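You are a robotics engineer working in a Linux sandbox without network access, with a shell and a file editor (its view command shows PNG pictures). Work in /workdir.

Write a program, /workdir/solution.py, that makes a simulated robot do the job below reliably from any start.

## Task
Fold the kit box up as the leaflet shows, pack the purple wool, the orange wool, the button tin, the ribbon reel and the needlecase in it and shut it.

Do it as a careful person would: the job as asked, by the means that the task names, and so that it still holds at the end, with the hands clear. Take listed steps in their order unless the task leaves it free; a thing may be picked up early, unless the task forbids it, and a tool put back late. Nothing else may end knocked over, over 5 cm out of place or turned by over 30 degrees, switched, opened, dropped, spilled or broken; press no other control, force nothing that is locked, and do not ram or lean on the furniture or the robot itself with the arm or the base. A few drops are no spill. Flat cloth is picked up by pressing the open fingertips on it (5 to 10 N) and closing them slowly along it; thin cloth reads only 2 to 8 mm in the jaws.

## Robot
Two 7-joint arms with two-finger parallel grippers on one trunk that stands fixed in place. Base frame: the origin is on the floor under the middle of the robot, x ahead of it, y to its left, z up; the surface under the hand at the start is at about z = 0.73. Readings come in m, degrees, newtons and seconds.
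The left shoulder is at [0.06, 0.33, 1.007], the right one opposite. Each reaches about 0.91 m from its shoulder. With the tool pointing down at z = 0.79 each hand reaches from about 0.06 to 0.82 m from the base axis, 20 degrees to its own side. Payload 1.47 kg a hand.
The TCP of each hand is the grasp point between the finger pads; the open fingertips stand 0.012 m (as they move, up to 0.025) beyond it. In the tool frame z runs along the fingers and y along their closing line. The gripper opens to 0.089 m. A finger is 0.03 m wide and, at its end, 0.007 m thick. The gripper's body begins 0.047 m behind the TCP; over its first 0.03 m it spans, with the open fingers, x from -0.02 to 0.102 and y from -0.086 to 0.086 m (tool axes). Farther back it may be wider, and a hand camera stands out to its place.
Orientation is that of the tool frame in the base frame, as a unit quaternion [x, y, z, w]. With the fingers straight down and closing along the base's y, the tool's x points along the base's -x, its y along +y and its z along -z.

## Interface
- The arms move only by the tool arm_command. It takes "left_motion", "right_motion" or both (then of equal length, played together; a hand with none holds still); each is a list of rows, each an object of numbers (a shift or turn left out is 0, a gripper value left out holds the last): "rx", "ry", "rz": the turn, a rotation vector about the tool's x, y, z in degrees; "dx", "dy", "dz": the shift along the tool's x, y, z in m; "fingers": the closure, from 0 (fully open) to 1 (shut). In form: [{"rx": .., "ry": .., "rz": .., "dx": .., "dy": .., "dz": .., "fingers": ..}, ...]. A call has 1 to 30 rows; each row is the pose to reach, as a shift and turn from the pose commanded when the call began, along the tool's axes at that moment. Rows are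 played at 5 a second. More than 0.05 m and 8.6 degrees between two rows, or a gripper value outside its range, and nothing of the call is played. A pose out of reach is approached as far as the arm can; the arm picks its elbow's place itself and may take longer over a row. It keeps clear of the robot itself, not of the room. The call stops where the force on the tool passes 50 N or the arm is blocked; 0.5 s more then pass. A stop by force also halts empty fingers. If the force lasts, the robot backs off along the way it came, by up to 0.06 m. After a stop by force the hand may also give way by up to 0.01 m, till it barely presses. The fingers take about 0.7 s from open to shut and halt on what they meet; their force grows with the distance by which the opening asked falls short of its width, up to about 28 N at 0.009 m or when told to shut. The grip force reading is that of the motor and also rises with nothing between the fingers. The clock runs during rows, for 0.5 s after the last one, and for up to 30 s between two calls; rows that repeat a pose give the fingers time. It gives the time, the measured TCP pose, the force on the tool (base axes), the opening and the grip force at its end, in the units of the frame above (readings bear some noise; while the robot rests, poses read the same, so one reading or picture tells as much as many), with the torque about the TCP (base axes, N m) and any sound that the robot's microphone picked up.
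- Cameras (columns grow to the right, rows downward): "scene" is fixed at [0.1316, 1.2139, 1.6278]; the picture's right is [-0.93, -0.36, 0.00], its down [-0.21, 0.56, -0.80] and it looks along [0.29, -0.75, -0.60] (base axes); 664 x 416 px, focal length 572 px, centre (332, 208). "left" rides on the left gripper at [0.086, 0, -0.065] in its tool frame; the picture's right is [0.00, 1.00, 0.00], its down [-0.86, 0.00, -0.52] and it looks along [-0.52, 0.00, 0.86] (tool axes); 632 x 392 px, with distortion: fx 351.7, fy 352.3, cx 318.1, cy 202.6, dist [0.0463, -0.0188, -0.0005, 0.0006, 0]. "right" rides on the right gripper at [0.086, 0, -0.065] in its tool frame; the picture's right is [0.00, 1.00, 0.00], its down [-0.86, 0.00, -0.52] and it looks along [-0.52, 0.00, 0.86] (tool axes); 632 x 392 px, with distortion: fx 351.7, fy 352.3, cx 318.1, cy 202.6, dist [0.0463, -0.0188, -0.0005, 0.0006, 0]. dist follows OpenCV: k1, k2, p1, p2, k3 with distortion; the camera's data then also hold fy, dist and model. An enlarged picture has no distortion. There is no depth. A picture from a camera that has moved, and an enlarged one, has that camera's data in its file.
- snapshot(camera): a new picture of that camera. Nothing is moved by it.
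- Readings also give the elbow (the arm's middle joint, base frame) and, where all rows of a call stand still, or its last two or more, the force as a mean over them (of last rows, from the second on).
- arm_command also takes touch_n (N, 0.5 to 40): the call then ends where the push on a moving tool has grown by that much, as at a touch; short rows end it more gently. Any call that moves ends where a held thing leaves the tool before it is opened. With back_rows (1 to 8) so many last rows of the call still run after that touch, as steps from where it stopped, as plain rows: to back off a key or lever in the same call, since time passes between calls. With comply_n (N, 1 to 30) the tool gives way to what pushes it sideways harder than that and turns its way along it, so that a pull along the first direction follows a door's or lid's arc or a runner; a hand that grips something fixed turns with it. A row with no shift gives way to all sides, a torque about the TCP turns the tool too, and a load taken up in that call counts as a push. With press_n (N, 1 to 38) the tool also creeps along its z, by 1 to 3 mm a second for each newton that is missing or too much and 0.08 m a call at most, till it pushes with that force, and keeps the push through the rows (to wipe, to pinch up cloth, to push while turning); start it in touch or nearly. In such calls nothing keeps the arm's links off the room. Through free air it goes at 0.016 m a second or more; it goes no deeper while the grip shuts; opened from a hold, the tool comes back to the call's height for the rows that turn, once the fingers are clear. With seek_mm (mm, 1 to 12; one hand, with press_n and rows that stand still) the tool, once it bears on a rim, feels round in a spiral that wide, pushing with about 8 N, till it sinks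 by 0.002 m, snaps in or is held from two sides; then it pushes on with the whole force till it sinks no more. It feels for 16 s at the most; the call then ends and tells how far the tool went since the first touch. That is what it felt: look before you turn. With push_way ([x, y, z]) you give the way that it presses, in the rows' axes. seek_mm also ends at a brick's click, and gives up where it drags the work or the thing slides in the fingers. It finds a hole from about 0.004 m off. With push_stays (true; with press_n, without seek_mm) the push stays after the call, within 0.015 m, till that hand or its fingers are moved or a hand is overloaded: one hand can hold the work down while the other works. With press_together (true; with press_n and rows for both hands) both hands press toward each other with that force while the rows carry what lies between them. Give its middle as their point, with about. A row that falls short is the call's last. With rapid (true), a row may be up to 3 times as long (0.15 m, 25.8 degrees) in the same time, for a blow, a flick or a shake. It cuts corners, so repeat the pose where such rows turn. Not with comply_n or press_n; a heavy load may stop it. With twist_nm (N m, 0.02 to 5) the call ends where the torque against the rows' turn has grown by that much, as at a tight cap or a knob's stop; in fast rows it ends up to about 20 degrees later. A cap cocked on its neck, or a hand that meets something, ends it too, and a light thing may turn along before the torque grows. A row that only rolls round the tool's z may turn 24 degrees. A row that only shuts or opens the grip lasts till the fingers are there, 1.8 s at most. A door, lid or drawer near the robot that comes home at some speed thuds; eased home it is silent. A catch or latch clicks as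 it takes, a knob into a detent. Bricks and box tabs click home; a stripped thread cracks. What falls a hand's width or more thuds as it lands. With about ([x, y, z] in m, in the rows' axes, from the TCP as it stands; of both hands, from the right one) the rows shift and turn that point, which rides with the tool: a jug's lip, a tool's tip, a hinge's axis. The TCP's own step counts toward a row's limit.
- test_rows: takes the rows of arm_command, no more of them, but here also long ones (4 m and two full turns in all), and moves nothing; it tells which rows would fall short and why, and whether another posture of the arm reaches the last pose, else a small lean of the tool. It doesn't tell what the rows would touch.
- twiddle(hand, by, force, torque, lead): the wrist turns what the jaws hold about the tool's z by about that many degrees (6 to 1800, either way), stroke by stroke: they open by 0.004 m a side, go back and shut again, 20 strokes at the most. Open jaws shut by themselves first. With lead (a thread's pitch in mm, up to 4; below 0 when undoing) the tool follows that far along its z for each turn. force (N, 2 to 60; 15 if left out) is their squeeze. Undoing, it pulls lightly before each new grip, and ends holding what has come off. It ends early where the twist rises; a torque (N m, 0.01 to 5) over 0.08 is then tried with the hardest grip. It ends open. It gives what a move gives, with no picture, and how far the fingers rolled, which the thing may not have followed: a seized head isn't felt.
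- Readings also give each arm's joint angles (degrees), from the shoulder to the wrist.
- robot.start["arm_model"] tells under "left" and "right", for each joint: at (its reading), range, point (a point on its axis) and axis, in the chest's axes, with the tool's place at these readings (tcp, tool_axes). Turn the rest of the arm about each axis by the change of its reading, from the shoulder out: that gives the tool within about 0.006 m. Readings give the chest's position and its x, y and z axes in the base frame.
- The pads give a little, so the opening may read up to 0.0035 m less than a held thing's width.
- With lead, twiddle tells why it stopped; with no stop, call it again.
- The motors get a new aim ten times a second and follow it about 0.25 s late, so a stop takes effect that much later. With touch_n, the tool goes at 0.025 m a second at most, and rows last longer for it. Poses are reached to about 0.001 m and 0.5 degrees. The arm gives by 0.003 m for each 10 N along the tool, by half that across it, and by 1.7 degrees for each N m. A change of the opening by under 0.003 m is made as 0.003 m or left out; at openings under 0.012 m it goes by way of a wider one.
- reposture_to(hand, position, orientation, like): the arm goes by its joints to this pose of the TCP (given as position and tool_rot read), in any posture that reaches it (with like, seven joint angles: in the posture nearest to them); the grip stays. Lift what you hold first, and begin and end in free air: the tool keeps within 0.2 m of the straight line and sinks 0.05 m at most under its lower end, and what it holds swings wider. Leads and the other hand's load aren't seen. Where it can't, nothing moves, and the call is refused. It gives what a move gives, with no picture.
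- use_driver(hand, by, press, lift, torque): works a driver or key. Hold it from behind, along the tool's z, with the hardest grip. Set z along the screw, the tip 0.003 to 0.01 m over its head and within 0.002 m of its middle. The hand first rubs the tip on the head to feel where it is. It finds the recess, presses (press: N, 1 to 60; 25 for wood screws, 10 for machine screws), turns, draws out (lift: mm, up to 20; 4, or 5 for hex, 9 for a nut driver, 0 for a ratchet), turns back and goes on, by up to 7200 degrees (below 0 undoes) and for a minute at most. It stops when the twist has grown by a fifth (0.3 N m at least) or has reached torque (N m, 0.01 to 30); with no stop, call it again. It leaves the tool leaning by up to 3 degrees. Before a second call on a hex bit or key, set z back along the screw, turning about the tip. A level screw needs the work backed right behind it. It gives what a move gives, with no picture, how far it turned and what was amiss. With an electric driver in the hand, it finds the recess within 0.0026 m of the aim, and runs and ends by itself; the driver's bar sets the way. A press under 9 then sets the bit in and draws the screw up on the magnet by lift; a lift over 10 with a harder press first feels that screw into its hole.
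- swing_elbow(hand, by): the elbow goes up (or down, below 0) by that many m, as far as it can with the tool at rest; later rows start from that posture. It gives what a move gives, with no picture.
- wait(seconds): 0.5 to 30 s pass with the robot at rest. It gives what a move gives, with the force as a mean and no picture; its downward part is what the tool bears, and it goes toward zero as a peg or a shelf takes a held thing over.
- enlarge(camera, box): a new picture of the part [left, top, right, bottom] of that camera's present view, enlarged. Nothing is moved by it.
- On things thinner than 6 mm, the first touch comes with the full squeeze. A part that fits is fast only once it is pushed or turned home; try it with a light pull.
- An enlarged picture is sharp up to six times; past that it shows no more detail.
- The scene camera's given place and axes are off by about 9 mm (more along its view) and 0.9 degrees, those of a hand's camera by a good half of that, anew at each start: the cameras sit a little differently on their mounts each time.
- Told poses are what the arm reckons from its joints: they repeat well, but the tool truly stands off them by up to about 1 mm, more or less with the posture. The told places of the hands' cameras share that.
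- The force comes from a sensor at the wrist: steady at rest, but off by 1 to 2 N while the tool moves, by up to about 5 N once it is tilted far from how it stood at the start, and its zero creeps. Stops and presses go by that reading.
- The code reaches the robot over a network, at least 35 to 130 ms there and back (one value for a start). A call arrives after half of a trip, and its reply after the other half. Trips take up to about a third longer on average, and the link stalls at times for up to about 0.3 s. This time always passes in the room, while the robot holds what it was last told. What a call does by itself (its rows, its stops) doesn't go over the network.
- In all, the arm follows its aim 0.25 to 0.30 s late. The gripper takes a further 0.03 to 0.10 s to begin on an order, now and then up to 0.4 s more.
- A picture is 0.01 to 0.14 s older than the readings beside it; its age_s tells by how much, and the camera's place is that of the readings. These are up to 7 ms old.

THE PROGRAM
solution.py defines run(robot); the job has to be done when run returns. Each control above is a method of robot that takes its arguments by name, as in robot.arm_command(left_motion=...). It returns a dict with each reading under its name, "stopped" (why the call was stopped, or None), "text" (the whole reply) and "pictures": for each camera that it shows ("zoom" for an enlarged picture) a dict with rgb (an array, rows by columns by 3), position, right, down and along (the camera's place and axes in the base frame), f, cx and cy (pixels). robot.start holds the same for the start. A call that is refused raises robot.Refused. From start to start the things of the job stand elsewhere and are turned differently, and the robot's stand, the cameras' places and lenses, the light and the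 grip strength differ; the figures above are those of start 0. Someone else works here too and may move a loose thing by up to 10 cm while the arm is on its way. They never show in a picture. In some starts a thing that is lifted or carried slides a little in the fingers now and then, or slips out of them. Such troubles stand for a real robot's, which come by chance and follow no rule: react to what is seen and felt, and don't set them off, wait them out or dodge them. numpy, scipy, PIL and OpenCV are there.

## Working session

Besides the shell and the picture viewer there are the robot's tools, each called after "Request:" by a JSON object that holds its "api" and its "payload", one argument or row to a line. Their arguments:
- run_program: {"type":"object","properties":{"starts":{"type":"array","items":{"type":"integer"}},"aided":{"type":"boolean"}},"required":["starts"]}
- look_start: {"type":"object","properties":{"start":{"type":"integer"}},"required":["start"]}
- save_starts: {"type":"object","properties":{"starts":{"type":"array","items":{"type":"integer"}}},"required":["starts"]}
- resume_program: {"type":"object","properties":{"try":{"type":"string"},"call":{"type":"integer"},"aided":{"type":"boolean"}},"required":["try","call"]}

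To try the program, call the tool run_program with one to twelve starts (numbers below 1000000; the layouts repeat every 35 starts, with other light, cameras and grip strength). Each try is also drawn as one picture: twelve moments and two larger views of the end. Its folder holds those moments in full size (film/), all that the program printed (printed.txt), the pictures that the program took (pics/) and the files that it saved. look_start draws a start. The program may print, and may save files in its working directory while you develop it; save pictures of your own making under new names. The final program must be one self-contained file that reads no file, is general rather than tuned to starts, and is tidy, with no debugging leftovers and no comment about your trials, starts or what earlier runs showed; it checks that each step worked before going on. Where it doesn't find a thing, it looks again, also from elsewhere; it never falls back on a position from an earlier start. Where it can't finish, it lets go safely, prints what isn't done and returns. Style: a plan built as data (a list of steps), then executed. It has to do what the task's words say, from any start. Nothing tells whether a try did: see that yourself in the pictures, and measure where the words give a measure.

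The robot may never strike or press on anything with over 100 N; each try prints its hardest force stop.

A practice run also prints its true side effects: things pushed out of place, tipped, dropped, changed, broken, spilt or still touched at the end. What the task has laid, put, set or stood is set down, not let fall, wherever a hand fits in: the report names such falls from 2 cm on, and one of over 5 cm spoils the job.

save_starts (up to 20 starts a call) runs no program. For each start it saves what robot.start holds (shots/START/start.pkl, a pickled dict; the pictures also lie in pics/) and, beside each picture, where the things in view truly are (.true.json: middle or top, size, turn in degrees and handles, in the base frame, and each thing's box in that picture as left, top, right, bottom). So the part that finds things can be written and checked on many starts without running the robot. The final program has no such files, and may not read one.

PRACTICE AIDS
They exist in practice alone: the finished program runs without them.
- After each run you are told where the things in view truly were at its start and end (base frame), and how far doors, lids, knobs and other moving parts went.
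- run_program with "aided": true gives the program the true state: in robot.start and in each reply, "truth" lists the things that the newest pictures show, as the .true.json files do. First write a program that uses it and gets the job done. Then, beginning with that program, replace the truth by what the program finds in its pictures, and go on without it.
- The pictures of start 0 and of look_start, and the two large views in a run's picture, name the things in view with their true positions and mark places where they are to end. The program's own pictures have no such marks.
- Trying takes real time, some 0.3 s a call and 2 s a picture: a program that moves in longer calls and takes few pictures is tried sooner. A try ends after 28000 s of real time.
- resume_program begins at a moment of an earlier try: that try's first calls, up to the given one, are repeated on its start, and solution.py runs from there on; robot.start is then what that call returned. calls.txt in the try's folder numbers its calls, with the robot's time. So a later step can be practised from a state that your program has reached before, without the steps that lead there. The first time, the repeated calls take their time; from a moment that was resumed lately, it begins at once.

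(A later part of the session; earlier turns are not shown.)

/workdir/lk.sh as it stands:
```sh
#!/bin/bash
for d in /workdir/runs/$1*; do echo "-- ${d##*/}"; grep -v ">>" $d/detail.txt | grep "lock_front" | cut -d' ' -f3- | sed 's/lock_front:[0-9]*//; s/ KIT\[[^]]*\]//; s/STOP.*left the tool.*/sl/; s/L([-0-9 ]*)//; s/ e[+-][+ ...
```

Request:
{"api": "run_program", "payload": {
  "starts": [136,247,358,469,580,691]
}}

```text
start 136: the program ran to its end; ended at 801 s after 424 calls; force stops 0; side effects: none; picture: runs/081_start136/film.png
truly, at the start (base frame, m): kit box middle [0.542, 0.173, 0.731], turned -9.0 degrees; purple wool middle [0.663, -0.231, 0.739], turned -154.0 degrees; kit box inside top [0.542, 0.175, 0.733], turned -9.0 degrees; orange wool middle [0.558, -0.1, 0.739], turned 34.0 degrees; button tin middle [0.712, -0.144, 0.739], turned 148.0 degrees; ribbon reel middle [0.898, -0.157, 0.738], turned 34.0 degrees; needlecase middle [0.406, -0.138, 0.738], turned -177.0 degrees; kit box left side middle [0.422, 0.192, 0.731], turned to 0.0 degrees (shut 90.0, open 0.0); kit box front wall middle [0.526, 0.073, 0.731], turned to -0.0 degrees (shut 90.0, open 0.0); kit box back wall middle [0.557, 0.273, 0.731], turned to -0.0 degrees (shut 90.0, open 0.0); kit box left front ear middle [0.406, 0.091, 0.731], turned to -0.0 degrees (shut 90.0, open 0.0); kit box left back ear middle [0.438, 0.291, 0.731], turned to 0.0 degrees (shut 90.0, open 0.0); kit box wall top middle [0.522, 0.046, 0.731], turned to -0.0 degrees (shut 90.0, open 0.0); kit box inner wall middle [0.517, 0.019, 0.731], turned to -0.0 degrees (shut 90.0, open 0.0); kit box right side middle [0.661, 0.154, 0.731], turned to 0.0 degrees (shut 90.0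, open 0.0); kit box right front ear middle [0.645, 0.053, 0.731], turned to -0.0 degrees (shut 90.0, open 0.0)
truly, at the end (base frame, m): kit box middle [0.485, 0.166, 0.731], turned -4.0 degrees; kit box inside top [0.485, 0.168, 0.733], turned -4.0 degrees; orange wool middle [0.492, 0.135, 0.742], turned -94.0 degrees; kit box left back ear middle [0.421, 0.245, 0.756], turned to 89.4 degrees (shut 90.0, open 0.0); kit box back wall middle [0.49, 0.244, 0.756], turned to 87.5 degrees (shut 90.0, open 0.0); kit box left lid wing middle [0.393, 0.177, 0.761], turned to 89.2 degrees (shut 90.0, open 0.0); kit box left side middle [0.388, 0.174, 0.756], turned to 90.0 degrees (shut 90.0, open 0.0); kit box lid middle [0.485, 0.173, 0.779], turned to 93.4 degrees (shut 90.0, open 0.0); kit box right back ear middle [0.559, 0.234, 0.756], turned to 89.4 degrees (shut 90.0, open 0.0); kit box wall top middle [0.479, 0.093, 0.781], turned to 88.8 degrees (shut 90.0, open 0.0); kit box front wall middle [0.479, 0.09, 0.756], turned to 89.4 degrees (shut 90.0, open 0.0); kit box left front ear middle [0.412, 0.098, 0.756], turned to 89.6 degrees (shut 90.0, open 0.0); kit box inner wall middle [0.479, 0.097, 0.757], turned to 90.4 degrees (shut 90.0, open 0.0); kit box lid flap middle [0.48, 0.101, 0.758], turned to 86.3 degrees (shut 90.0, open 0.0); heddle block middle [0.5, 0.69, 0.75], turned -90.0 degrees; kit box right front ear middle [0.546, 0.088, 0.756], turned to 89.6 degrees (shut 90.0, open 0.0)
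truly, parts that move: kit box left side turns from 90 (shut) to 0 (open) degrees: 0 at the start, 0 to 160.6 on the way, 90 at the end; kit box front wall turns from 90 (shut) to 0 (open) degrees: -0 at the start, -0.2 to 90.6 on the way, 89.4 at the end; kit box back wall turns from 90 (shut) to 0 (open) degrees: -0 at the start, -0 to 90.5 on the way, 87.5 at the end; kit box left front ear turns from 90 (shut) to 0 (open) degrees: -0 at the start, -77.2 to 152.3 on the way, 89.6 at the end; kit box left back ear turns from 90 (shut) to 0 (open) degrees: 0 at the start, -77.1 to 150.2 on the way, 89.4 at the end; kit box wall top turns from 90 (shut) to 0 (open) degrees: -0 at the start, -0 to 98 on the way, 88.8 at the end; kit box inner wall turns from 90 (shut) to 0 (open) degrees: -0 at the start, -0 to 108.9 on the way, 90.4 at the end; kit box right side turns from 90 (shut) to 0 (open) degrees: 0 at the start, -0.3 to 160.8 on the way, 90.1 at the end
The box is folded, packed and shut.

start 247: the program ran to its end; ended at 868 s after 476 calls; force stops 0; side effects: none; picture: runs/081_start247/film.png
truly, at the start (base frame, m): kit box middle [0.525, 0.236, 0.731], turned 50.0 degrees; purple wool middle [0.468, -0.051, 0.739], turned 132.0 degrees; kit box inside top [0.524, 0.237, 0.733], turned 50.0 degrees; orange wool middle [0.583, 0.0, 0.739], turned -117.0 degrees; button tin middle [0.75, -0.182, 0.739], turned 124.0 degrees; ribbon reel middle [0.706, -0.006, 0.738], turned -78.0 degrees; needlecase middle [0.858, -0.062, 0.738], turned -150.0 degrees; kit box back wall middle [0.447, 0.301, 0.731], turned to -0.0 degrees (shut 90.0, open 0.0); kit box left back ear middle [0.37, 0.207, 0.731], turned to 0.0 degrees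 (shut 90.0, open 0.0); kit box lid middle [0.374, 0.362, 0.731], turned to 0.0 degrees (shut 90.0, open 0.0); kit box right back ear middle [0.525, 0.393, 0.731], turned to 0.0 degrees (shut 90.0, open 0.0); kit box left side middle [0.447, 0.143, 0.731], turned to 0.0 degrees (shut 90.0, open 0.0); kit box left lid wing middle [0.3, 0.279, 0.731], turned to 0.0 degrees (shut 90.0, open 0.0); kit box right side middle [0.603, 0.329, 0.731], turned to 0.0 degrees (shut 90.0, open 0.0); kit box right lid wing middle [0.442, 0.449, 0.731], turned to 0.0 degrees (shut 90.0, open 0.0); kit box front wall middle [0.603, 0.171, 0.731], turned to -0.0 degrees (shut 90.0, open 0.0)
truly, at the end (base frame, m): kit box middle [0.474, 0.166, 0.731], turned -2.0 degrees; purple wool middle [0.424, 0.141, 0.742], turned 88.0 degrees; kit box inside top [0.474, 0.168, 0.733], turned -2.0 degrees; orange wool middle [0.481, 0.137, 0.742], turned 88.0 degrees; ribbon reel middle [0.433, 0.204, 0.741], turned -178.0 degrees; needlecase middle [0.529, 0.144, 0.741], turned 88.0 degrees; kit box left back ear middle [0.408, 0.243, 0.756], turned to 89.4 degrees (shut 90.0, open 0.0); kit box back wall middle [0.478, 0.244, 0.756], turned to 87.4 degrees (shut 90.0, open 0.0); kit box left lid wing middle [0.382, 0.174, 0.761], turned to 89.3 degrees (shut 90.0, open 0.0); kit box lid middle [0.475, 0.173, 0.78], turned to 93.1 degrees (shut 90.0, open 0.0); kit box right back ear middle [0.546, 0.237, 0.756], turned to 89.4 degrees (shut 90.0, open 0.0); kit box left side middle [0.378, 0.17, 0.756], turned to 89.9 degrees (shut 90.0, open 0.0); kit box wall top middle [0.471, 0.093, 0.781], turned to 87.0 degrees (shut 90.0, open 0.0); kit box front wall middle [0.471, 0.089, 0.756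], turned to 89.4 degrees (shut 90.0, open 0.0); kit box left front ear middle [0.404, 0.096, 0.756], turned to 89.6 degrees (shut 90.0, open 0.0); kit box inner wall middle [0.471, 0.097, 0.757], turned to 92.1 degrees (shut 90.0, open 0.0)
truly, parts that move: kit box back wall turns from 90 (shut) to 0 (open) degrees: -0 at the start, -0 to 90.5 on the way, 87.4 at the end; kit box left back ear turns from 90 (shut) to 0 (open) degrees: 0 at the start, -77.9 to 150.7 on the way, 89.4 at the end; kit box lid turns from 90 (shut) to 0 (open) degrees: 0 at the start, -4.2 to 93.1 on the way, 93.1 at the end; kit box right back ear turns from 90 (shut) to 0 (open) degrees: 0 at the start, -78.9 to 152.3 on the way, 89.4 at the end; kit box left side turns from 90 (shut) to 0 (open) degrees: 0 at the start, 0 to 160.8 on the way, 89.9 at the end; kit box left lid wing turns from 90 (shut) to 0 (open) degrees: 0 at the start, 0 to 172 on the way, 89.3 at the end; kit box right side turns from 90 (shut) to 0 (open) degrees: 0 at the start, 0 to 161.2 on the way, 89.9 at the end; kit box right lid wing turns from 90 (shut) to 0 (open) degrees: 0 at the start, 0 to 172 on the way, 89.2 at the end
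make room for folding: the ribbon reel is not in the grip
The box is folded, packed and shut.

start 358: the program ran to its end; ended at 848 s after 466 calls; force stops 1, the hardest at 50 N; side effects: none; picture: runs/081_start358/film.png
truly, at the start (base frame, m): kit box middle [0.447, 0.132, 0.731], turned 24.0 degrees; purple wool middle [0.614, -0.101, 0.739], turned 137.0 degrees; kit box inside top [0.446, 0.133, 0.733], turned 24.0 degrees; orange wool middle [0.764, -0.165, 0.739], turned -13.0 degrees; button tin middle [0.55, -0.238, 0.739], turned 137.0 degrees; ribbon reel middle [0.687, -0.264, 0.738], turned 145.0 degrees; needlecase middle [0.83, -0.079, 0.738], turned 155.0 degrees; kit box front wall middle [0.488, 0.039, 0.731], turned to -0.0 degrees (shut 90.0, open 0.0); kit box right side middle [0.558, 0.181, 0.731], turned to 0.0 degrees (shut 90.0, open 0.0); kit box wall top middle [0.499, 0.014, 0.731], turned to -0.0 degrees (shut 90.0, open 0.0); kit box right front ear middle [0.599, 0.087, 0.731], turned to -0.0 degrees (shut 90.0, open 0.0); kit box back wall middle [0.406, 0.225, 0.731], turned to -0.0 degrees (shut 90.0, open 0.0); kit box inner wall middle [0.51, -0.011, 0.731], turned to -0.0 degrees (shut 90.0, open 0.0); kit box left side middle [0.336, 0.083, 0.731], turned to 0.0 degrees (shut 90.0, open 0.0); kit box right back ear middle [0.517, 0.273, 0.731], turned to 0.0 degrees (shut 90.0, open 0.0); kit box left front ear middle [0.377, -0.01, 0.731], turned to -0.0 degrees (shut 90.0, open 0.0)
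truly, at the end (base frame, m): kit box middle [0.467, 0.159, 0.731], turned -1.0 degrees; purple wool middle [0.416, 0.131, 0.742], turned 89.0 degrees; kit box inside top [0.467, 0.16, 0.733], turned -1.0 degrees; needlecase middle [0.522, 0.137, 0.741], turned 89.0 degrees; kit box left back ear middle [0.399, 0.234, 0.756], turned to 89.4 degrees (shut 90.0, open 0.0); kit box back wall middle [0.468, 0.236, 0.756], turned to 87.5 degrees (shut 90.0, open 0.0); kit box right back ear middle [0.537, 0.231, 0.756], turned to 89.4 degrees (shut 90.0, open 0.0); kit box lid middle [0.467, 0.166, 0.78], turned to 93.2 degrees (shut 90.0, open 0.0); kit box left lid wing middle [0.374, 0.165, 0.761], turned to 89.5 degrees (shut 90.0, open 0.0); kit box left side middle [0.37, 0.161, 0.756], turned to 89.9 degrees (shut 90.0, open 0.0); kit box wall top middle [0.465, 0.085, 0.781], turned to 81.7 degrees (shut 90.0, open 0.0); kit box front wall middle [0.465, 0.082, 0.756], turned to 89.5 degrees (shut 90.0, open 0.0); kit box left front ear middle [0.398, 0.087, 0.756], turned to 89.6 degrees (shut 90.0, open 0.0); kit box inner wall middle [0.465, 0.089, 0.757], turned to 97.4 degrees (shut 90.0, open 0.0); kit box lid flap middle [0.465, 0.093, 0.759], turned to 86.5 degrees (shut 90.0, open 0.0); heddle block middle [0.5, 0.69, 0.75], turned -90.0 degrees
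truly, parts that move: kit box front wall turns from 90 (shut) to 0 (open) degrees: -0 at the start, -0 to 90.6 on the way, 89.5 at the end; kit box right side turns from 90 (shut) to 0 (open) degrees: 0 at the start, 0 to 161.4 on the way, 89.9 at the end; kit box wall top turns from 90 (shut) to 0 (open) degrees: -0 at the start, -0.2 to 98.1 on the way, 81.7 at the end; kit box right front ear turns from 90 (shut) to 0 (open) degrees: -0 at the start, -78.9 to 151.7 on the way, 89.6 at the end; kit box back wall turns from 90 (shut) to 0 (open) degrees: -0 at the start, -0 to 90.5 on the way, 87.5 at the end; kit box inner wall turns from 90 (shut) to 0 (open) degrees: -0 at the start, -0 to 109.4 on the way, 97.4 at the end; kit box left side turns from 90 (shut) to 0 (open) degrees: 0 at the start, 0 to 160.5 on the way, 89.9 at the end; kit box right back ear turns from 90 (shut) to 0 (open) degrees: 0 at the start, -78.8 to 152.3 on the way, 89.4 at the end
roll the front wall over and lock it: stopped in row 2 (left hand): the force on the tool passed its limit at 50 N (the readings are from after the stop); the commanded pose is now the measured one
The box is folded, packed and shut.

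start 469: the program ran to its end; ended at 864 s after 462 calls; force stops 0; side effects: none; picture: runs/081_start469/film.png
truly, at the start (base frame, m): kit box middle [0.566, 0.161, 0.731], turned -26.0 degrees; purple wool middle [0.462, -0.076, 0.739], turned 3.0 degrees; kit box inside top [0.566, 0.162, 0.733], turned -26.0 degrees; orange wool middle [0.616, -0.23, 0.739], turned 149.0 degrees; button tin middle [0.543, -0.128, 0.739], turned 64.0 degrees; ribbon reel middle [0.752, -0.09, 0.738], turned 126.0 degrees; needlecase middle [0.836, -0.148, 0.738], turned -101.0 degrees; kit box left side middle [0.457, 0.215, 0.731], turned to 0.0 degrees (shut 90.0, open 0.0); kit box left back ear middle [0.502, 0.305, 0.731], turned to 0.0 degrees (shut 90.0, open 0.0); kit box left front ear middle [0.412, 0.123, 0.731], turned to -0.0 degrees (shut 90.0, open 0.0); kit box back wall middle [0.611, 0.251, 0.731], turned to -0.0 degrees (shut 90.0, open 0.0); kit box front wall middle [0.52, 0.07, 0.731], turned to -0.0 degrees (shut 90.0, open 0.0); kit box wall top middle [0.508, 0.045, 0.731], turned to -0.0 degrees (shut 90.0, open 0.0); kit box inner wall middle [0.496, 0.021, 0.731], turned to -0.0 degrees (shut 90.0, open 0.0); kit box left lid wing middle [0.556, 0.389, 0.731], turned to 0.0 degrees (shut 90.0, open 0.0); kit box lid middle [0.654, 0.337, 0.731], turned to 0.0 degrees (shut 90.0, open 0.0)
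truly, at the end (base frame, m): kit box middle [0.478, 0.167, 0.731], turned -5.0 degrees; kit box inside top [0.478, 0.169, 0.733], turned -5.0 degrees; button tin middle [0.506, 0.205, 0.742], turned -51.0 degrees; kit box left back ear middle [0.415, 0.246, 0.756], turned to 89.4 degrees (shut 90.0, open 0.0); kit box back wall middle [0.484, 0.244, 0.756], turned to 87.4 degrees (shut 90.0, open 0.0); kit box left lid wing middle [0.386, 0.178, 0.761], turned to 89.3 degrees (shut 90.0, open 0.0); kit box lid middle [0.478, 0.174, 0.78], turned to 93.1 degrees (shut 90.0, open 0.0); kit box left side middle [0.382, 0.175, 0.756], turned to 89.9 degrees (shut 90.0, open 0.0); kit box right back ear middle [0.552, 0.235, 0.756], turned to 89.4 degrees (shut 90.0, open 0.0); kit box wall top middle [0.472, 0.094, 0.781], turned to 87.8 degrees (shut 90.0, open 0.0); kit box front wall middle [0.472, 0.09, 0.756], turned to 89.4 degrees (shut 90.0, open 0.0); kit box left front ear middle [0.405, 0.099, 0.756], turned to 89.6 degrees (shut 90.0, open 0.0); kit box inner wall middle [0.472, 0.097, 0.757], turned to 91.4 degrees (shut 90.0, open 0.0); kit box lid flap middle [0.473, 0.102, 0.759], turned to 86.6 degrees (shut 90.0, open 0.0); kit box right front ear middle [0.539, 0.088, 0.756], turned to 89.6 degrees (shut 90.0, open 0.0); kit box right lid wing middle [0.57, 0.164, 0.761], turned to 89.3 degrees (shut 90.0, open 0.0)
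truly, parts that move: kit box left side turns from 90 (shut) to 0 (open) degrees: 0 at the start, -0.1 to 160.5 on the way, 89.9 at the end; kit box left back ear turns from 90 (shut) to 0 (open) degrees: 0 at the start, -77 to 150.4 on the way, 89.4 at the end; kit box left front ear turns from 90 (shut) to 0 (open) degrees: -0 at the start, -77.1 to 153.5 on the way, 89.6 at the end; kit box back wall turns from 90 (shut) to 0 (open) degrees: -0 at the start, -0.1 to 90.5 on the way, 87.4 at the end; kit box front wall turns from 90 (shut) to 0 (open) degrees: -0 at the start, -0 to 90.6 on the way, 89.4 at the end; kit box wall top turns from 90 (shut) to 0 (open) degrees: -0 at the start, -0 to 98.2 on the way, 87.8 at the end; kit box inner wall turns from 90 (shut) to 0 (open) degrees: -0 at the start, -0 to 109.3 on the way, 91.4 at the end; kit box left lid wing turns from 90 (shut) to 0 (open) degrees: 0 at the start, 0 to 172 on the way, 89.3 at the end
The box is folded, packed and shut.

start 580: the program ran to its end; ended at 816 s after 413 calls; force stops 0; side effects: none; picture: runs/081_start580/film.png
truly, at the start (base frame, m): kit box middle [0.628, 0.161, 0.731], turned 56.0 degrees; purple wool middle [0.451, -0.138, 0.739], turned -108.0 degrees; kit box inside top [0.626, 0.162, 0.733], turned 56.0 degrees; orange wool middle [0.589, -0.12, 0.739], turned 56.0 degrees; button tin middle [0.703, -0.13, 0.739], turned -83.0 degrees; ribbon reel middle [0.821, -0.106, 0.738], turned 2.0 degrees; needlecase middle [0.722, -0.263, 0.738], turned -174.0 degrees; kit box left lid wing middle [0.4, 0.181, 0.731], turned to 0.0 degrees (shut 90.0, open 0.0); kit box left back ear middle [0.477, 0.117, 0.731], turned to 0.0 degrees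 (shut 90.0, open 0.0); kit box lid middle [0.464, 0.271, 0.731], turned to 0.0 degrees (shut 90.0, open 0.0); kit box back wall middle [0.544, 0.217, 0.731], turned to -0.0 degrees (shut 90.0, open 0.0); kit box lid flap middle [0.388, 0.322, 0.731], turned to 0.0 degrees (shut 90.0, open 0.0); kit box left side middle [0.56, 0.06, 0.731], turned to 0.0 degrees (shut 90.0, open 0.0); kit box right lid wing middle [0.523, 0.364, 0.731], turned to 0.0 degrees (shut 90.0, open 0.0); kit box right back ear middle [0.611, 0.317, 0.731], turned to 0.0 degrees (shut 90.0, open 0.0); kit box left front ear middle [0.645, 0.003, 0.731], turned to -0.0 degrees (shut 90.0, open 0.0)
truly, at the end (base frame, m): kit box middle [0.463, 0.156, 0.731], turned -2.0 degrees; kit box inside top [0.463, 0.158, 0.733], turned -2.0 degrees; orange wool middle [0.472, 0.128, 0.742], turned -92.0 degrees; ribbon reel middle [0.425, 0.196, 0.741], turned -106.0 degrees; kit box left back ear middle [0.397, 0.232, 0.756], turned to 89.4 degrees (shut 90.0, open 0.0); kit box back wall middle [0.466, 0.234, 0.756], turned to 87.5 degrees (shut 90.0, open 0.0); kit box right back ear middle [0.535, 0.227, 0.756], turned to 89.4 degrees (shut 90.0, open 0.0); kit box lid middle [0.464, 0.163, 0.78], turned to 93.2 degrees (shut 90.0, open 0.0); kit box left lid wing middle [0.372, 0.163, 0.761], turned to 89.7 degrees (shut 90.0, open 0.0); kit box left side middle [0.367, 0.159, 0.756], turned to 89.9 degrees (shut 90.0, open 0.0); kit box wall top middle [0.461, 0.082, 0.781], turned to 88.0 degrees (shut 90.0, open 0.0); kit box front wall middle [0.461, 0.079, 0.756], turned to 89.4 degrees (shut 90.0, open 0.0); kit box left front ear middle [0.394, 0.085, 0.756], turned to 89.6 degrees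 (shut 90.0, open 0.0); kit box inner wall middle [0.461, 0.086, 0.757], turned to 91.2 degrees (shut 90.0, open 0.0); kit box lid flap middle [0.461, 0.091, 0.759], turned to 86.5 degrees (shut 90.0, open 0.0); kit box right front ear middle [0.528, 0.08, 0.756], turned to 89.6 degrees (shut 90.0, open 0.0)
truly, parts that move: kit box left lid wing turns from 90 (shut) to 0 (open) degrees: 0 at the start, 0 to 172 on the way, 89.7 at the end; kit box left back ear turns from 90 (shut) to 0 (open) degrees: 0 at the start, -76.8 to 151.4 on the way, 89.4 at the end; kit box lid turns from 90 (shut) to 0 (open) degrees: 0 at the start, -1.9 to 93.2 on the way, 93.2 at the end; kit box back wall turns from 90 (shut) to 0 (open) degrees: -0 at the start, -0 to 90.5 on the way, 87.5 at the end; kit box lid flap turns from 90 (shut) to 0 (open) degrees: 0 at the start, -0.8 to 115 on the way, 86.5 at the end; kit box left side turns from 90 (shut) to 0 (open) degrees: 0 at the start, 0 to 160.5 on the way, 89.9 at the end; kit box right lid wing turns from 90 (shut) to 0 (open) degrees: 0 at the start, 0 to 172 on the way, 89.6 at the end; kit box right back ear turns from 90 (shut) to 0 (open) degrees: 0 at the start, -78.7 to 153.2 on the way, 89.4 at the end
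The box is folded, packed and shut.

start 691: the program ran to its end; ended at 936 s after 491 calls; force stops 0; side effects: none; picture: runs/081_start691/film.png
truly, at the start (base frame, m): kit box middle [0.583, 0.168, 0.731], turned 15.0 degrees; purple wool middle [0.57, -0.182, 0.739], turned -170.0 degrees; kit box inside top [0.583, 0.17, 0.733], turned 15.0 degrees; orange wool middle [0.484, -0.071, 0.739], turned -67.0 degrees; button tin middle [0.798, -0.015, 0.739], turned 92.0 degrees; ribbon reel middle [0.706, -0.042, 0.738], turned 151.0 degrees; needlecase middle [0.801, -0.105, 0.738], turned -151.0 degrees; kit box back wall middle [0.556, 0.266, 0.731], turned to -0.0 degrees (shut 90.0, open 0.0); kit box left side middle [0.466, 0.136, 0.731], turned to 0.0 degrees (shut 90.0, open 0.0); kit box left back ear middle [0.44, 0.233, 0.731], turned to 0.0 degrees (shut 90.0, open 0.0); kit box right side middle [0.7, 0.2, 0.731], turned to 0.0 degrees (shut 90.0, open 0.0); kit box front wall middle [0.61, 0.071, 0.731], turned to -0.0 degrees (shut 90.0, open 0.0); kit box right back ear middle [0.673, 0.297, 0.731], turned to 0.0 degrees (shut 90.0, open 0.0); kit box lid middle [0.531, 0.359, 0.731], turned to 0.0 degrees (shut 90.0, open 0.0); kit box wall top middle [0.617, 0.044, 0.731], turned to -0.0 degrees (shut 90.0, open 0.0); kit box left lid wing middle [0.423, 0.332, 0.731], turned to 0.0 degrees (shut 90.0, open 0.0)
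truly, at the end (base frame, m): kit box middle [0.478, 0.169, 0.731], turned -3.0 degrees; kit box inside top [0.478, 0.171, 0.733], turned -3.0 degrees; button tin middle [0.502, 0.207, 0.742], turned -48.0 degrees; needlecase middle [0.533, 0.147, 0.741], turned 87.0 degrees; kit box left back ear middle [0.413, 0.246, 0.756], turned to 89.4 degrees (shut 90.0, open 0.0); kit box back wall middle [0.482, 0.247, 0.756], turned to 87.6 degrees (shut 90.0, open 0.0); kit box left lid wing middle [0.386, 0.179, 0.759], turned to 89.7 degrees (shut 90.0, open 0.0); kit box lid middle [0.478, 0.176, 0.778], turned to 94.5 degrees (shut 90.0, open 0.0); kit box left side middle [0.381, 0.175, 0.756], turned to 90.1 degrees (shut 90.0, open 0.0); kit box right back ear middle [0.551, 0.239, 0.756], turned to 89.4 degrees (shut 90.0, open 0.0); kit box wall top middle [0.473, 0.096, 0.781], turned to 89.7 degrees (shut 90.0, open 0.0); kit box front wall middle [0.473, 0.092, 0.756], turned to 89.4 degrees (shut 90.0, open 0.0); kit box left front ear middle [0.406, 0.1, 0.756], turned to 89.6 degrees (shut 90.0, open 0.0); kit box inner wall middle [0.474, 0.1, 0.756], turned to 89.4 degrees (shut 90.0, open 0.0); kit box lid flap middle [0.474, 0.104, 0.755], turned to 85.2 degrees (shut 90.0, open 0.0); kit box right lid wing middle [0.57, 0.169, 0.759], turned to 89.8 degrees (shut 90.0, open 0.0)
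truly, parts that move: kit box back wall turns from 90 (shut) to 0 (open) degrees: -0 at the start, -0.1 to 90.5 on the way, 87.6 at the end; kit box left side turns from 90 (shut) to 0 (open) degrees: 0 at the start, -0.1 to 160.7 on the way, 90.1 at the end; kit box left back ear turns from 90 (shut) to 0 (open) degrees: 0 at the start, -77.5 to 153.7 on the way, 89.4 at the end; kit box right side turns from 90 (shut) to 0 (open) degrees: 0 at the start, 0 to 161 on the way, 90.1 at the end; kit box front wall turns from 90 (shut) to 0 (open) degrees: -0 at the start, -0 to 90.7 on the way, 89.4 at the end; kit box right back ear turns from 90 (shut) to 0 (open) degrees: 0 at the start, -78.6 to 151.3 on the way, 89.4 at the end; kit box lid turns from 90 (shut) to 0 (open) degrees: 0 at the start, -2 to 94.5 on the way, 94.5 at the end; kit box wall top turns from 90 (shut) to 0 (open) degrees: -0 at the start, -0 to 98.1 on the way, 89.7 at the end
pack the button tin: the button tin is not in the grip
The box is folded, packed and shut.
```

View /workdir/runs/081_start691/film.png

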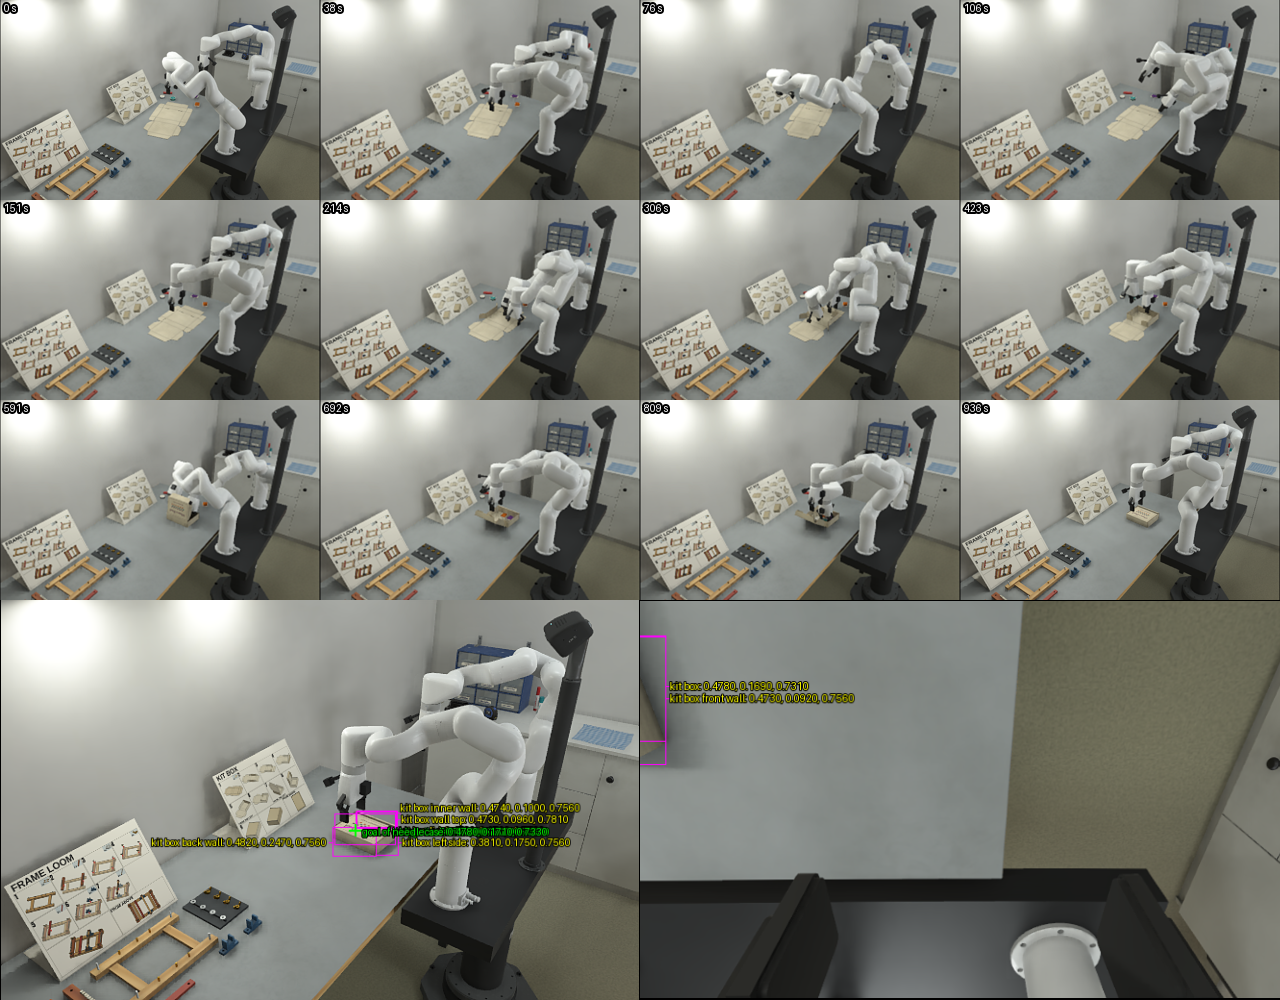

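```bash
cd /workdir; ls runs/081_start691 runs/081_start691/film; ls runs/081_start691/pics | tail -8; ls; ls start0 start0/pics
```

```text
runs/081_start691:
calls.txt
film
film.png
pics
printed.txt
solution.py

runs/081_start691/film:
00_0s.png
01_38s.png
02_76s.png
03_106s.png
04_151s.png
05_214s.png
06_306s.png
07_423s.png
08_591s.png
09_692s.png
10_809s.png
11_936s.png
515_right.json
515_right.png
517_right.json
517_right.png
519_right.json
519_right.png
542_right.json
542_right.png
__pycache__
build.py
dev.py
e.py
e1.py
e2.py
e3.py
ed.py
geo.py
last.sh
lay.py
lf.sh
lg.sh
lib0.py
lib1.py
lib2.py
lk.sh
mk.sh
mock.py
mock2.py
mont.py
nf.py
pics
rect.py
rf.sh
runs
scan.py
shots
solution.py
src
src_060
src_067
src_070
src_081
start0
tr.sh
vt.py
vt2.py
vt3.py
x.py
start0:
pics

start0/pics:
000_left.json
000_left.png
000_right.json
000_right.png
000_scene.json
000_scene.png
```

```bash
cd /workdir; cat > fin.py <<'EOF'
import sys,glob
from PIL import Image, ImageDraw
ds=sorted(glob.glob(f'/workdir/runs/{sys.argv[1]}*'))
W,H=400,248
cols=4; n=len(ds)*2
M=Image.new('RGB',(W*cols,H*((n+cols-1)//cols)))
k=0
for d in ds:
    ps=sorted(glob.glob(d+'/pics/*.png'),key=lambda p:int(p.split('/')[-1].split('_')[0]))
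    for p in ps[-2:]:
        im=Image.open(p).convert('RGB').crop((76,30,556,328)).resize((W,H))
        ImageDraw.Draw(im).text((4,4),d.split('_')[-1]+' '+p.split('/')[-1],fill=(255,255,0))
        M.paste(im,(W*(k%cols),H*(k//cols))); k+=1
M.save('/workdir/pics/fin.png')
EOF
python3 fin.py 081
```

```text
(no output)
```

View /workdir/pics/fin.png

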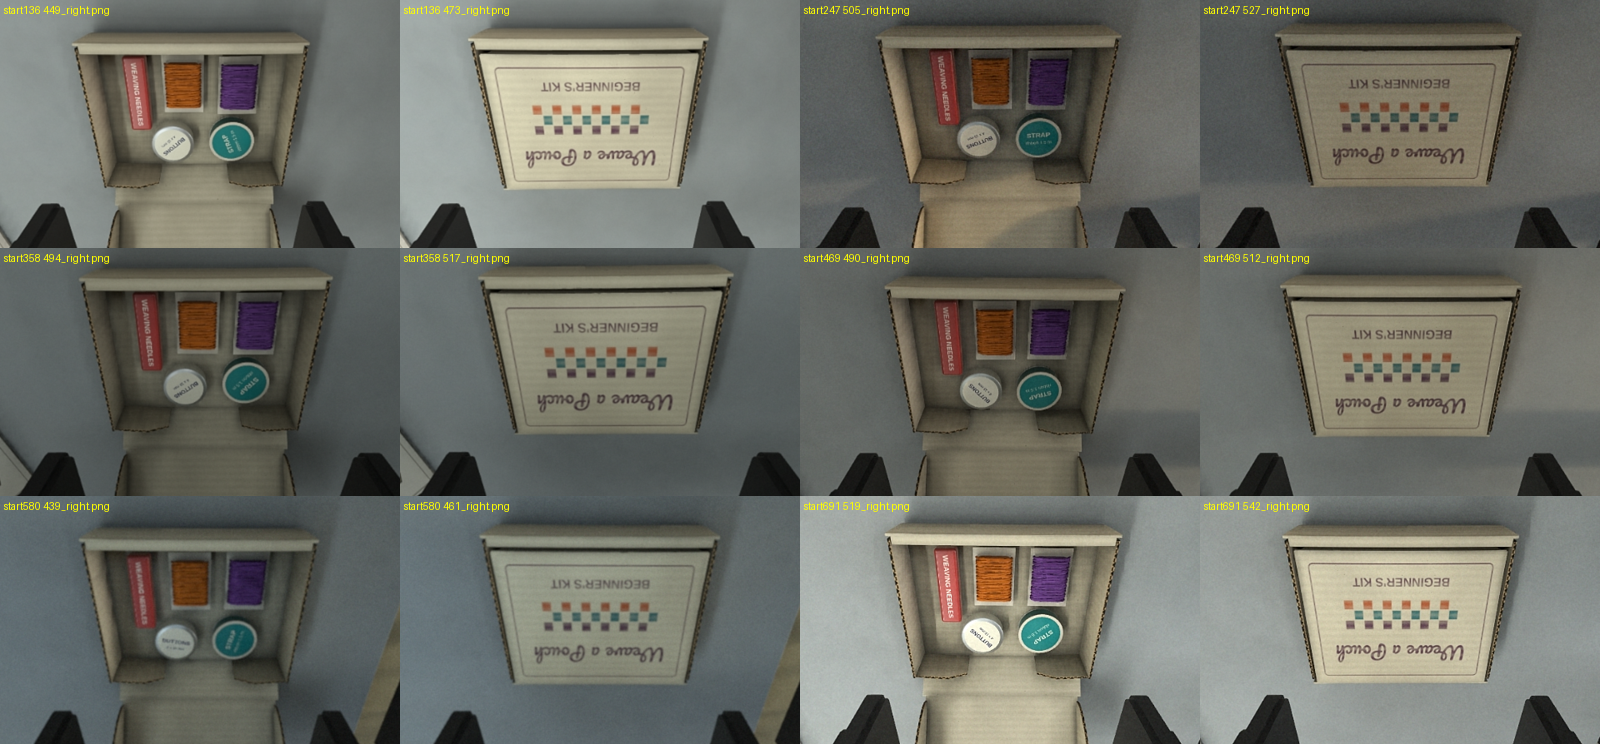

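```bash
cd /workdir; for r in 070 073 075 080; do ./lk.sh $r | grep -v "^--" | sed 's/.*| R([-0-9 ]*) w3[01]\.[0-9]//' ; echo; done | cut -c1-260; grep -n "stop\|STOP" runs/081_start358/calls.txt | head; sed -n 1,3p runs/081_start358/calls.txt | cut -c1-300
```

```text
 R(-0 -2 3) w59.0 t40 i28 f91| R(-2 -2 4) w50.0 t54 i31| R(0 0 2) w44.6 t71 i29 sl| R(1 -0 5) w44.3 t75| R(0 0 2) w37.1 t93 sl| R(0 -2 5) w37.4| R(-1 -2 8) w28.8 t98 i41| R(-1 -3 8) w21.2 i58| R(0 -1 4) w32.0 i55| R(0 -3 3) w26.6 i62 t96| R(-1 -7 4) w11.9 i107
| R(-0 -2 2) w26.7 i62| R(1 -3 1) w23.1 i76 f89 t87| R(1 -5 -2) w9.3 i109 t72| R(4 -0 -6) w9.3| R(1 -2 1) w12.3 i102 t77| w0.0| w0.0|P R(-7 -5 19) w0.0 t91 i88 f91 heard: click, click|rise:510< w0.0|
 i56 f89| R(-2 -1 5) w26.2 i63| R(-4 -6 6) w11.2 i108 t69| R(-1 -3 0) w9.1 t73| R(3 4 -6) w9.1| w12.9 i102 t77| w0.0| w0.0|P R(-7 -5 19) w0.0 t89 i91 f91 heard: click, click|rise:510< w0.0|
 i56 f89| R(-0 1 2) w26.4 i62| R(-1 1 2) w21.2 i84 t82| R(0 -0 -4) w9.3 i109 t71| R(3 2 -7) w9.3| w11.9 i101 t78| w0.0| w0.0|P R(-7 -4 19) w0.0 t88 i91 f91 heard: click, click|rise:510< w0.0|
 i57| R(-1 -0 4) w26.4 i63 t96| R(-2 -2 5) w18.0 i94 t76| R(0 -3 -1) w9.2 i109 t71| R(3 2 -7) w9.2| w12.4 i102 t77| w0.0| w0.0|P R(-8 -5 19) w0.0 t89 i90 heard: click, click|rise:510< w0.0|
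 R(-0 -2 2) w59.6 t42 i28 f90| R(1 -1 2) w48.8 t54 i30 sl| R(-2 -5 7) w49.2 t57| R(-0 -1 3) w44.4 t78 i24 sl| R(0 -3 5) w44.8| R(-1 -4 6) w36.8 t96| R(-2 -5 9) w27.6 t98 i43| R(-1 -3 10) w20.8 i58| R(-0 -3 6) w32.0 i54| R(0 -5 4) w26.8 i63 t96| R(1 -4 3) w22.4
 i55| R(0 -3 4) w26.5 i62 f89 t96| R(1 -4 4) w19.6 i88 t79| R(2 -4 -0) w9.2 i110 t71| R(4 -0 -5) w9.2| R(-0 -1 1) w12.9 i102 t77| w0.0| w0.0|P R(-6 -6 19) w0.0 t91 i88 f91 heard: click, click|rise:510< w0.0|
 i56| R(-1 -1 3) w26.4 i62| R(0 -0 3) w22.4 i80 f89 t84| R(1 -2 -3) w9.1 i109 t71| R(2 -1 -6) w9.1| R(-0 -1 1) w12.0 i101 t78| w0.0| w0.0|P R(-8 -4 19) w0.0 t90 i89 f91 heard: click, click|rise:510< w0.0|

| w29.3 i76 t24 f47| w29.3|P R(-4 -2 9) w33.5 i96 t28|rise:515< w33.5 i76 t24 sl|rise:515< w33.5|rise:515< w33.5| R(2 -1 2) w61.2 i78 f78| R(1 -1 3) w53.6 f85| R(0 -1 4) w47.6 t28 i85 f90| R(-1 -6 4) w42.0 t34 i103| R(-3 -11 6) w35.6 t42 i119| R(-3 -9 7) w35.2
 R(-0 -1 3) w58.9 t39 i29 f90| R(-2 -4 6) w49.7 t51 i34| R(1 -0 2) w45.5 t68 i33 sl| R(-2 -3 5) w45.2 t72| R(1 -0 2) w37.6 t94 i28 sl| R(0 -2 4) w37.6| R(-2 -2 8) w29.2 t98 i42| R(-2 -3 9) w21.2 i58| R(1 -1 3) w32.0 i54| R(-0 -3 4) w26.8 i62 t96| R(-1 -4 4) w2
 R(-1 -2 3) w56.8 t52 i18 f90| R(0 -1 3) w50.4 t66 sl| R(-1 -3 5) w50.8 t68| R(-0 -3 5) w45.6 t85| R(-2 -4 8) w37.6 t97 i23| R(-1 -4 9) w29.1 i41| R(-0 -3 8) w21.2 i58| R(0 -2 5) w32.0 i54| R(-1 -5 6) w26.8 i62| R(-1 -5 6) w20.0 i88 t79| R(0 -7 2) w9.2 i109 t7
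 i56 f89| w26.5 i64| R(0 -2 0) w20.5 i86 t81| R(0 -4 -3) w9.2 i109 t72| R(4 2 -7) w9.2| w12.7 i101 t78| w0.0| w0.0|P R(-6 -4 19) w0.0 t88 i91 f91 heard: click, click|rise:515< w0.0|
 i55| R(-2 -2 4) w26.4 i62| R(-2 -1 2) w22.9 i78 t86| R(-0 -0 -4) w14.5 i103 t71| R(-0 -2 -6) w9.3 i110| R(0 -2 2) w12.5 i100 t79| w0.0| w0.0|P R(-8 -3 19) w0.0 t90 i89 heard: click, click|rise:515< w0.0|
 i54| R(-0 -3 2) w26.2 i63 f89 t96| R(-0 -5 2) w21.3 i84 t81| R(2 -2 -3) w11.5 i107 t70| R(4 -0 -6) w9.1 i109| R(-0 -1 0) w13.3 i101 t78| w0.0| w0.0|P R(-7 -6 18) w0.0 t92 i88 f91 heard: click, click|rise:515< w0.0|
 i56 f89| R(-0 -1 3) w26.4 i63 t96| R(-3 -6 5) w13.2 i106 t69| R(0 -4 -1) w9.3 i109 f90 t72| R(3 2 -7) w9.3| w12.9 i102 t77| w0.0| w0.0|P R(-7 -6 19) w0.0 t90 i89 heard: click, click|rise:515< w0.0|
 i57| R(0 -4 3) w26.4 i63| R(-0 -4 3) w21.1 i85 t81| R(1 -6 -0) w9.2 i109 t71| R(5 0 -5) w9.2| R(0 -1 -0) w12.7 i102 t77| w0.0| w0.0|P R(-7 -4 19) w0.0 t91 i88 heard: click, click|rise:515< w0.0|

 t48 i28| R(-3 -5 10) w28.3 t63| R(-5 -5 14) w29.6 t80| R(-7 -7 21) w27.9 t98 i35| R(0 -2 10) w20.0 i58| R(0 -1 4) w32.0 i54| R(0 -2 2) w26.4 i63 f89 t96| R(1 -3 2) w20.4 i86 t80| R(2 -3 -2) w9.2 i109 t71| R(4 -1 -6) w9.2| R(-1 -1 0) w13.3 i102 t77| w0.0| w0.0
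 i55 t97| R(2 -2 2) w26.3 i63| R(0 -4 3) w18.1 i94 t76| R(1 -5 -1) w9.2 i109 t71| R(4 1 -5) w9.2| w12.9 i102 t77| w0.0| w0.0|P R(-6 -4 19) w0.0 t89 i90 heard: click, click|rise:515< w0.0|
 i55 t97| R(-1 -3 2) w26.7 i62| R(-1 -4 1) w21.6 i82 t83| R(0 -5 -2) w9.2 i109 t71| R(2 -2 -6) w9.2| R(0 -2 0) w13.2 i101 t78| w0.0| w0.0|P R(-9 -5 19) w0.0 t92 i87 heard: click, click|rise:515< w0.0|
 i55| R(2 -2 1) w26.4 i63 t96| R(2 -2 1) w21.2 i84 t82| R(3 -2 -3) w9.3 i109 t71| R(3 0 -6) w9.3| w12.8 i101 t78| w0.0| w0.0|P R(-6 -6 19) w0.0 t90 i89 heard: click, click|rise:515< w0.0|
 i55| R(0 -3 1) w26.0 i64 t96| R(-2 -8 4) w9.2 i109 t71| R(2 -5 -2) w9.2| R(4 1 -6) w9.2| w12.8 i102 t77| w0.0| w0.0|P R(-7 -5 19) w0.0 t89 i90 heard: click, click|rise:515< w0.0|
 i56 f89 t97| R(0 2 1) w26.1 i63| R(-3 -4 3) w9.4 i109 t71| R(-0 -3 -4) w9.4| R(3 3 -8) w9.7| w12.1 i102 t76| w0.0| w0.0|P R(-7 -6 19) w0.0 t87 i92 f91 heard: click, click|rise:515< w0.0|
 i56| R(-0 -0 2) w25.6 i66 t94| R(0 -2 2) w20.8 i84 t82| R(1 -3 -2) w9.3 i109 t72| R(4 2 -6) w9.3| w12.5 i102 t77| w0.0| w0.0|P R(-8 -4 19) w0.0 t90 i90 heard: click, click|rise:515< w0.0|
 i55| R(0 -2 2) w26.3 i63 t96| R(0 -3 3) w21.1 i83 t82| R(1 -5 -1) w9.2 i109 t71| R(5 1 -6) w9.2| w12.6 i102 t77| w0.0| w0.0|P R(-6 -4 19) w0.0 t90 i89 heard: click, click|rise:515< w0.0|

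 R(2 -2 1) w46.0 t23 i22 f85| R(1 -1 5) w46.8 t26 i24 f90| R(-1 -1 7) w47.2 t33 i30| R(-1 -0 9) w48.0 t43 i34| R(-1 -2 7) w22.7 t65| R(-0 -2 6) w27.9 t78 i32| R(-1 -2 6) w28.9 t88| R(2 0 -0) w24.8 t97 i46 sl| R(-1 -2 5) w25.6 i44| R(-3 -3 10) w20.4 i58| R(-0 -
 i55| R(1 -1 0) w26.5 i62| R(1 -0 -1) w23.8 i75 f89 t88| R(2 -0 -5) w14.0 i104 t70| R(3 -0 -7) w9.4 i109| w12.1 i101 t78| w0.0| w0.0|P R(-8 -4 19) w0.0 t91 i88 f91 heard: click, click|rise:515< w0.0|
 R(1 -3 1) w45.6 t20 f90| R(-1 -4 4) w46.0 t28 i16| R(-1 -5 8) w46.4 t37 i20| R(-1 -4 9) w46.8 t50| R(-1 -5 7) w23.2 t71| R(-1 -5 9) w28.4 t79 i23| R(-2 -7 11) w28.8 t88 i24| R(-2 -7 13) w26.0 t98 i30| R(-0 -5 12) w20.0 i56| R(1 -3 6) w32.0 i54| R(1 -4 3) w26.
 R(2 -2 1) w45.9 t29 i16 f86| R(0 -1 4) w46.5 t32 f90| R(-1 -2 7) w46.8 t40 i21| R(0 -0 8) w47.1 t50 i25| R(-4 -6 7) w18.9 t82| R(-3 -6 10) w26.4 t84 i22| R(-2 -6 10) w28.8 t91 i26| R(-1 -5 12) w26.1 t98 i31| R(-2 -5 13) w20.4 i54| R(-0 -3 7) w32.1| R(1 -4 6) 
 i54| R(0 -5 5) w26.0 i62| R(1 -5 5) w22.0 i77 f89 t87| R(3 -2 -0) w18.8 i89 t79| R(4 -1 -5) w9.2 i109 t71| R(-0 -3 1) w13.2 i101 t78| w0.0| w0.0|P R(-6 -4 18) w0.0 t92 i87 f91 heard: click, click|rise:515< w0.0|
 f89| R(0 3 1) w26.4 i63| R(-3 -3 3) w9.2 i110 t70| R(1 -1 -5) w9.2| R(2 3 -8) w9.6| R(-0 1 1) w12.5| w0.0| w0.0|P R(-8 -5 19) w0.0 f90|rise:515< w0.0 i108| R(-1 1 1) w45.5| R(-1 1 1) w45.5| R(-1 1 1) w45.5| R(-1 2 1) w45.5| w22.4 i106| w25.1| w28.4| w24.4| w1
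 i56 f89| R(-0 1 2) w26.4 i63| R(-1 1 0) w22.4 i79 t85| R(-0 -2 -3) w9.2 i108 t72| R(2 1 -7) w9.2| w12.1 i102 t77| w0.0| w0.0|P R(-7 -4 19) w0.0 t89 i90 f91 heard: click, click|rise:515< w0.0|
 i56| R(1 -2 3) w26.4 i63 f89 t96| R(-0 -3 3) w22.8 i77 t87| R(1 -4 -0) w9.6 i109 t72| R(4 -1 -5) w9.3| R(0 -2 1) w13.2 i101 t78| w0.0| w0.0|P R(-8 -4 19) w0.0 t90 i89 f91 heard: click, click|rise:515< w0.0|

1 4.1 s reposture_to
2 5.1 s arm_command
3 9.2 s reposture_to
```

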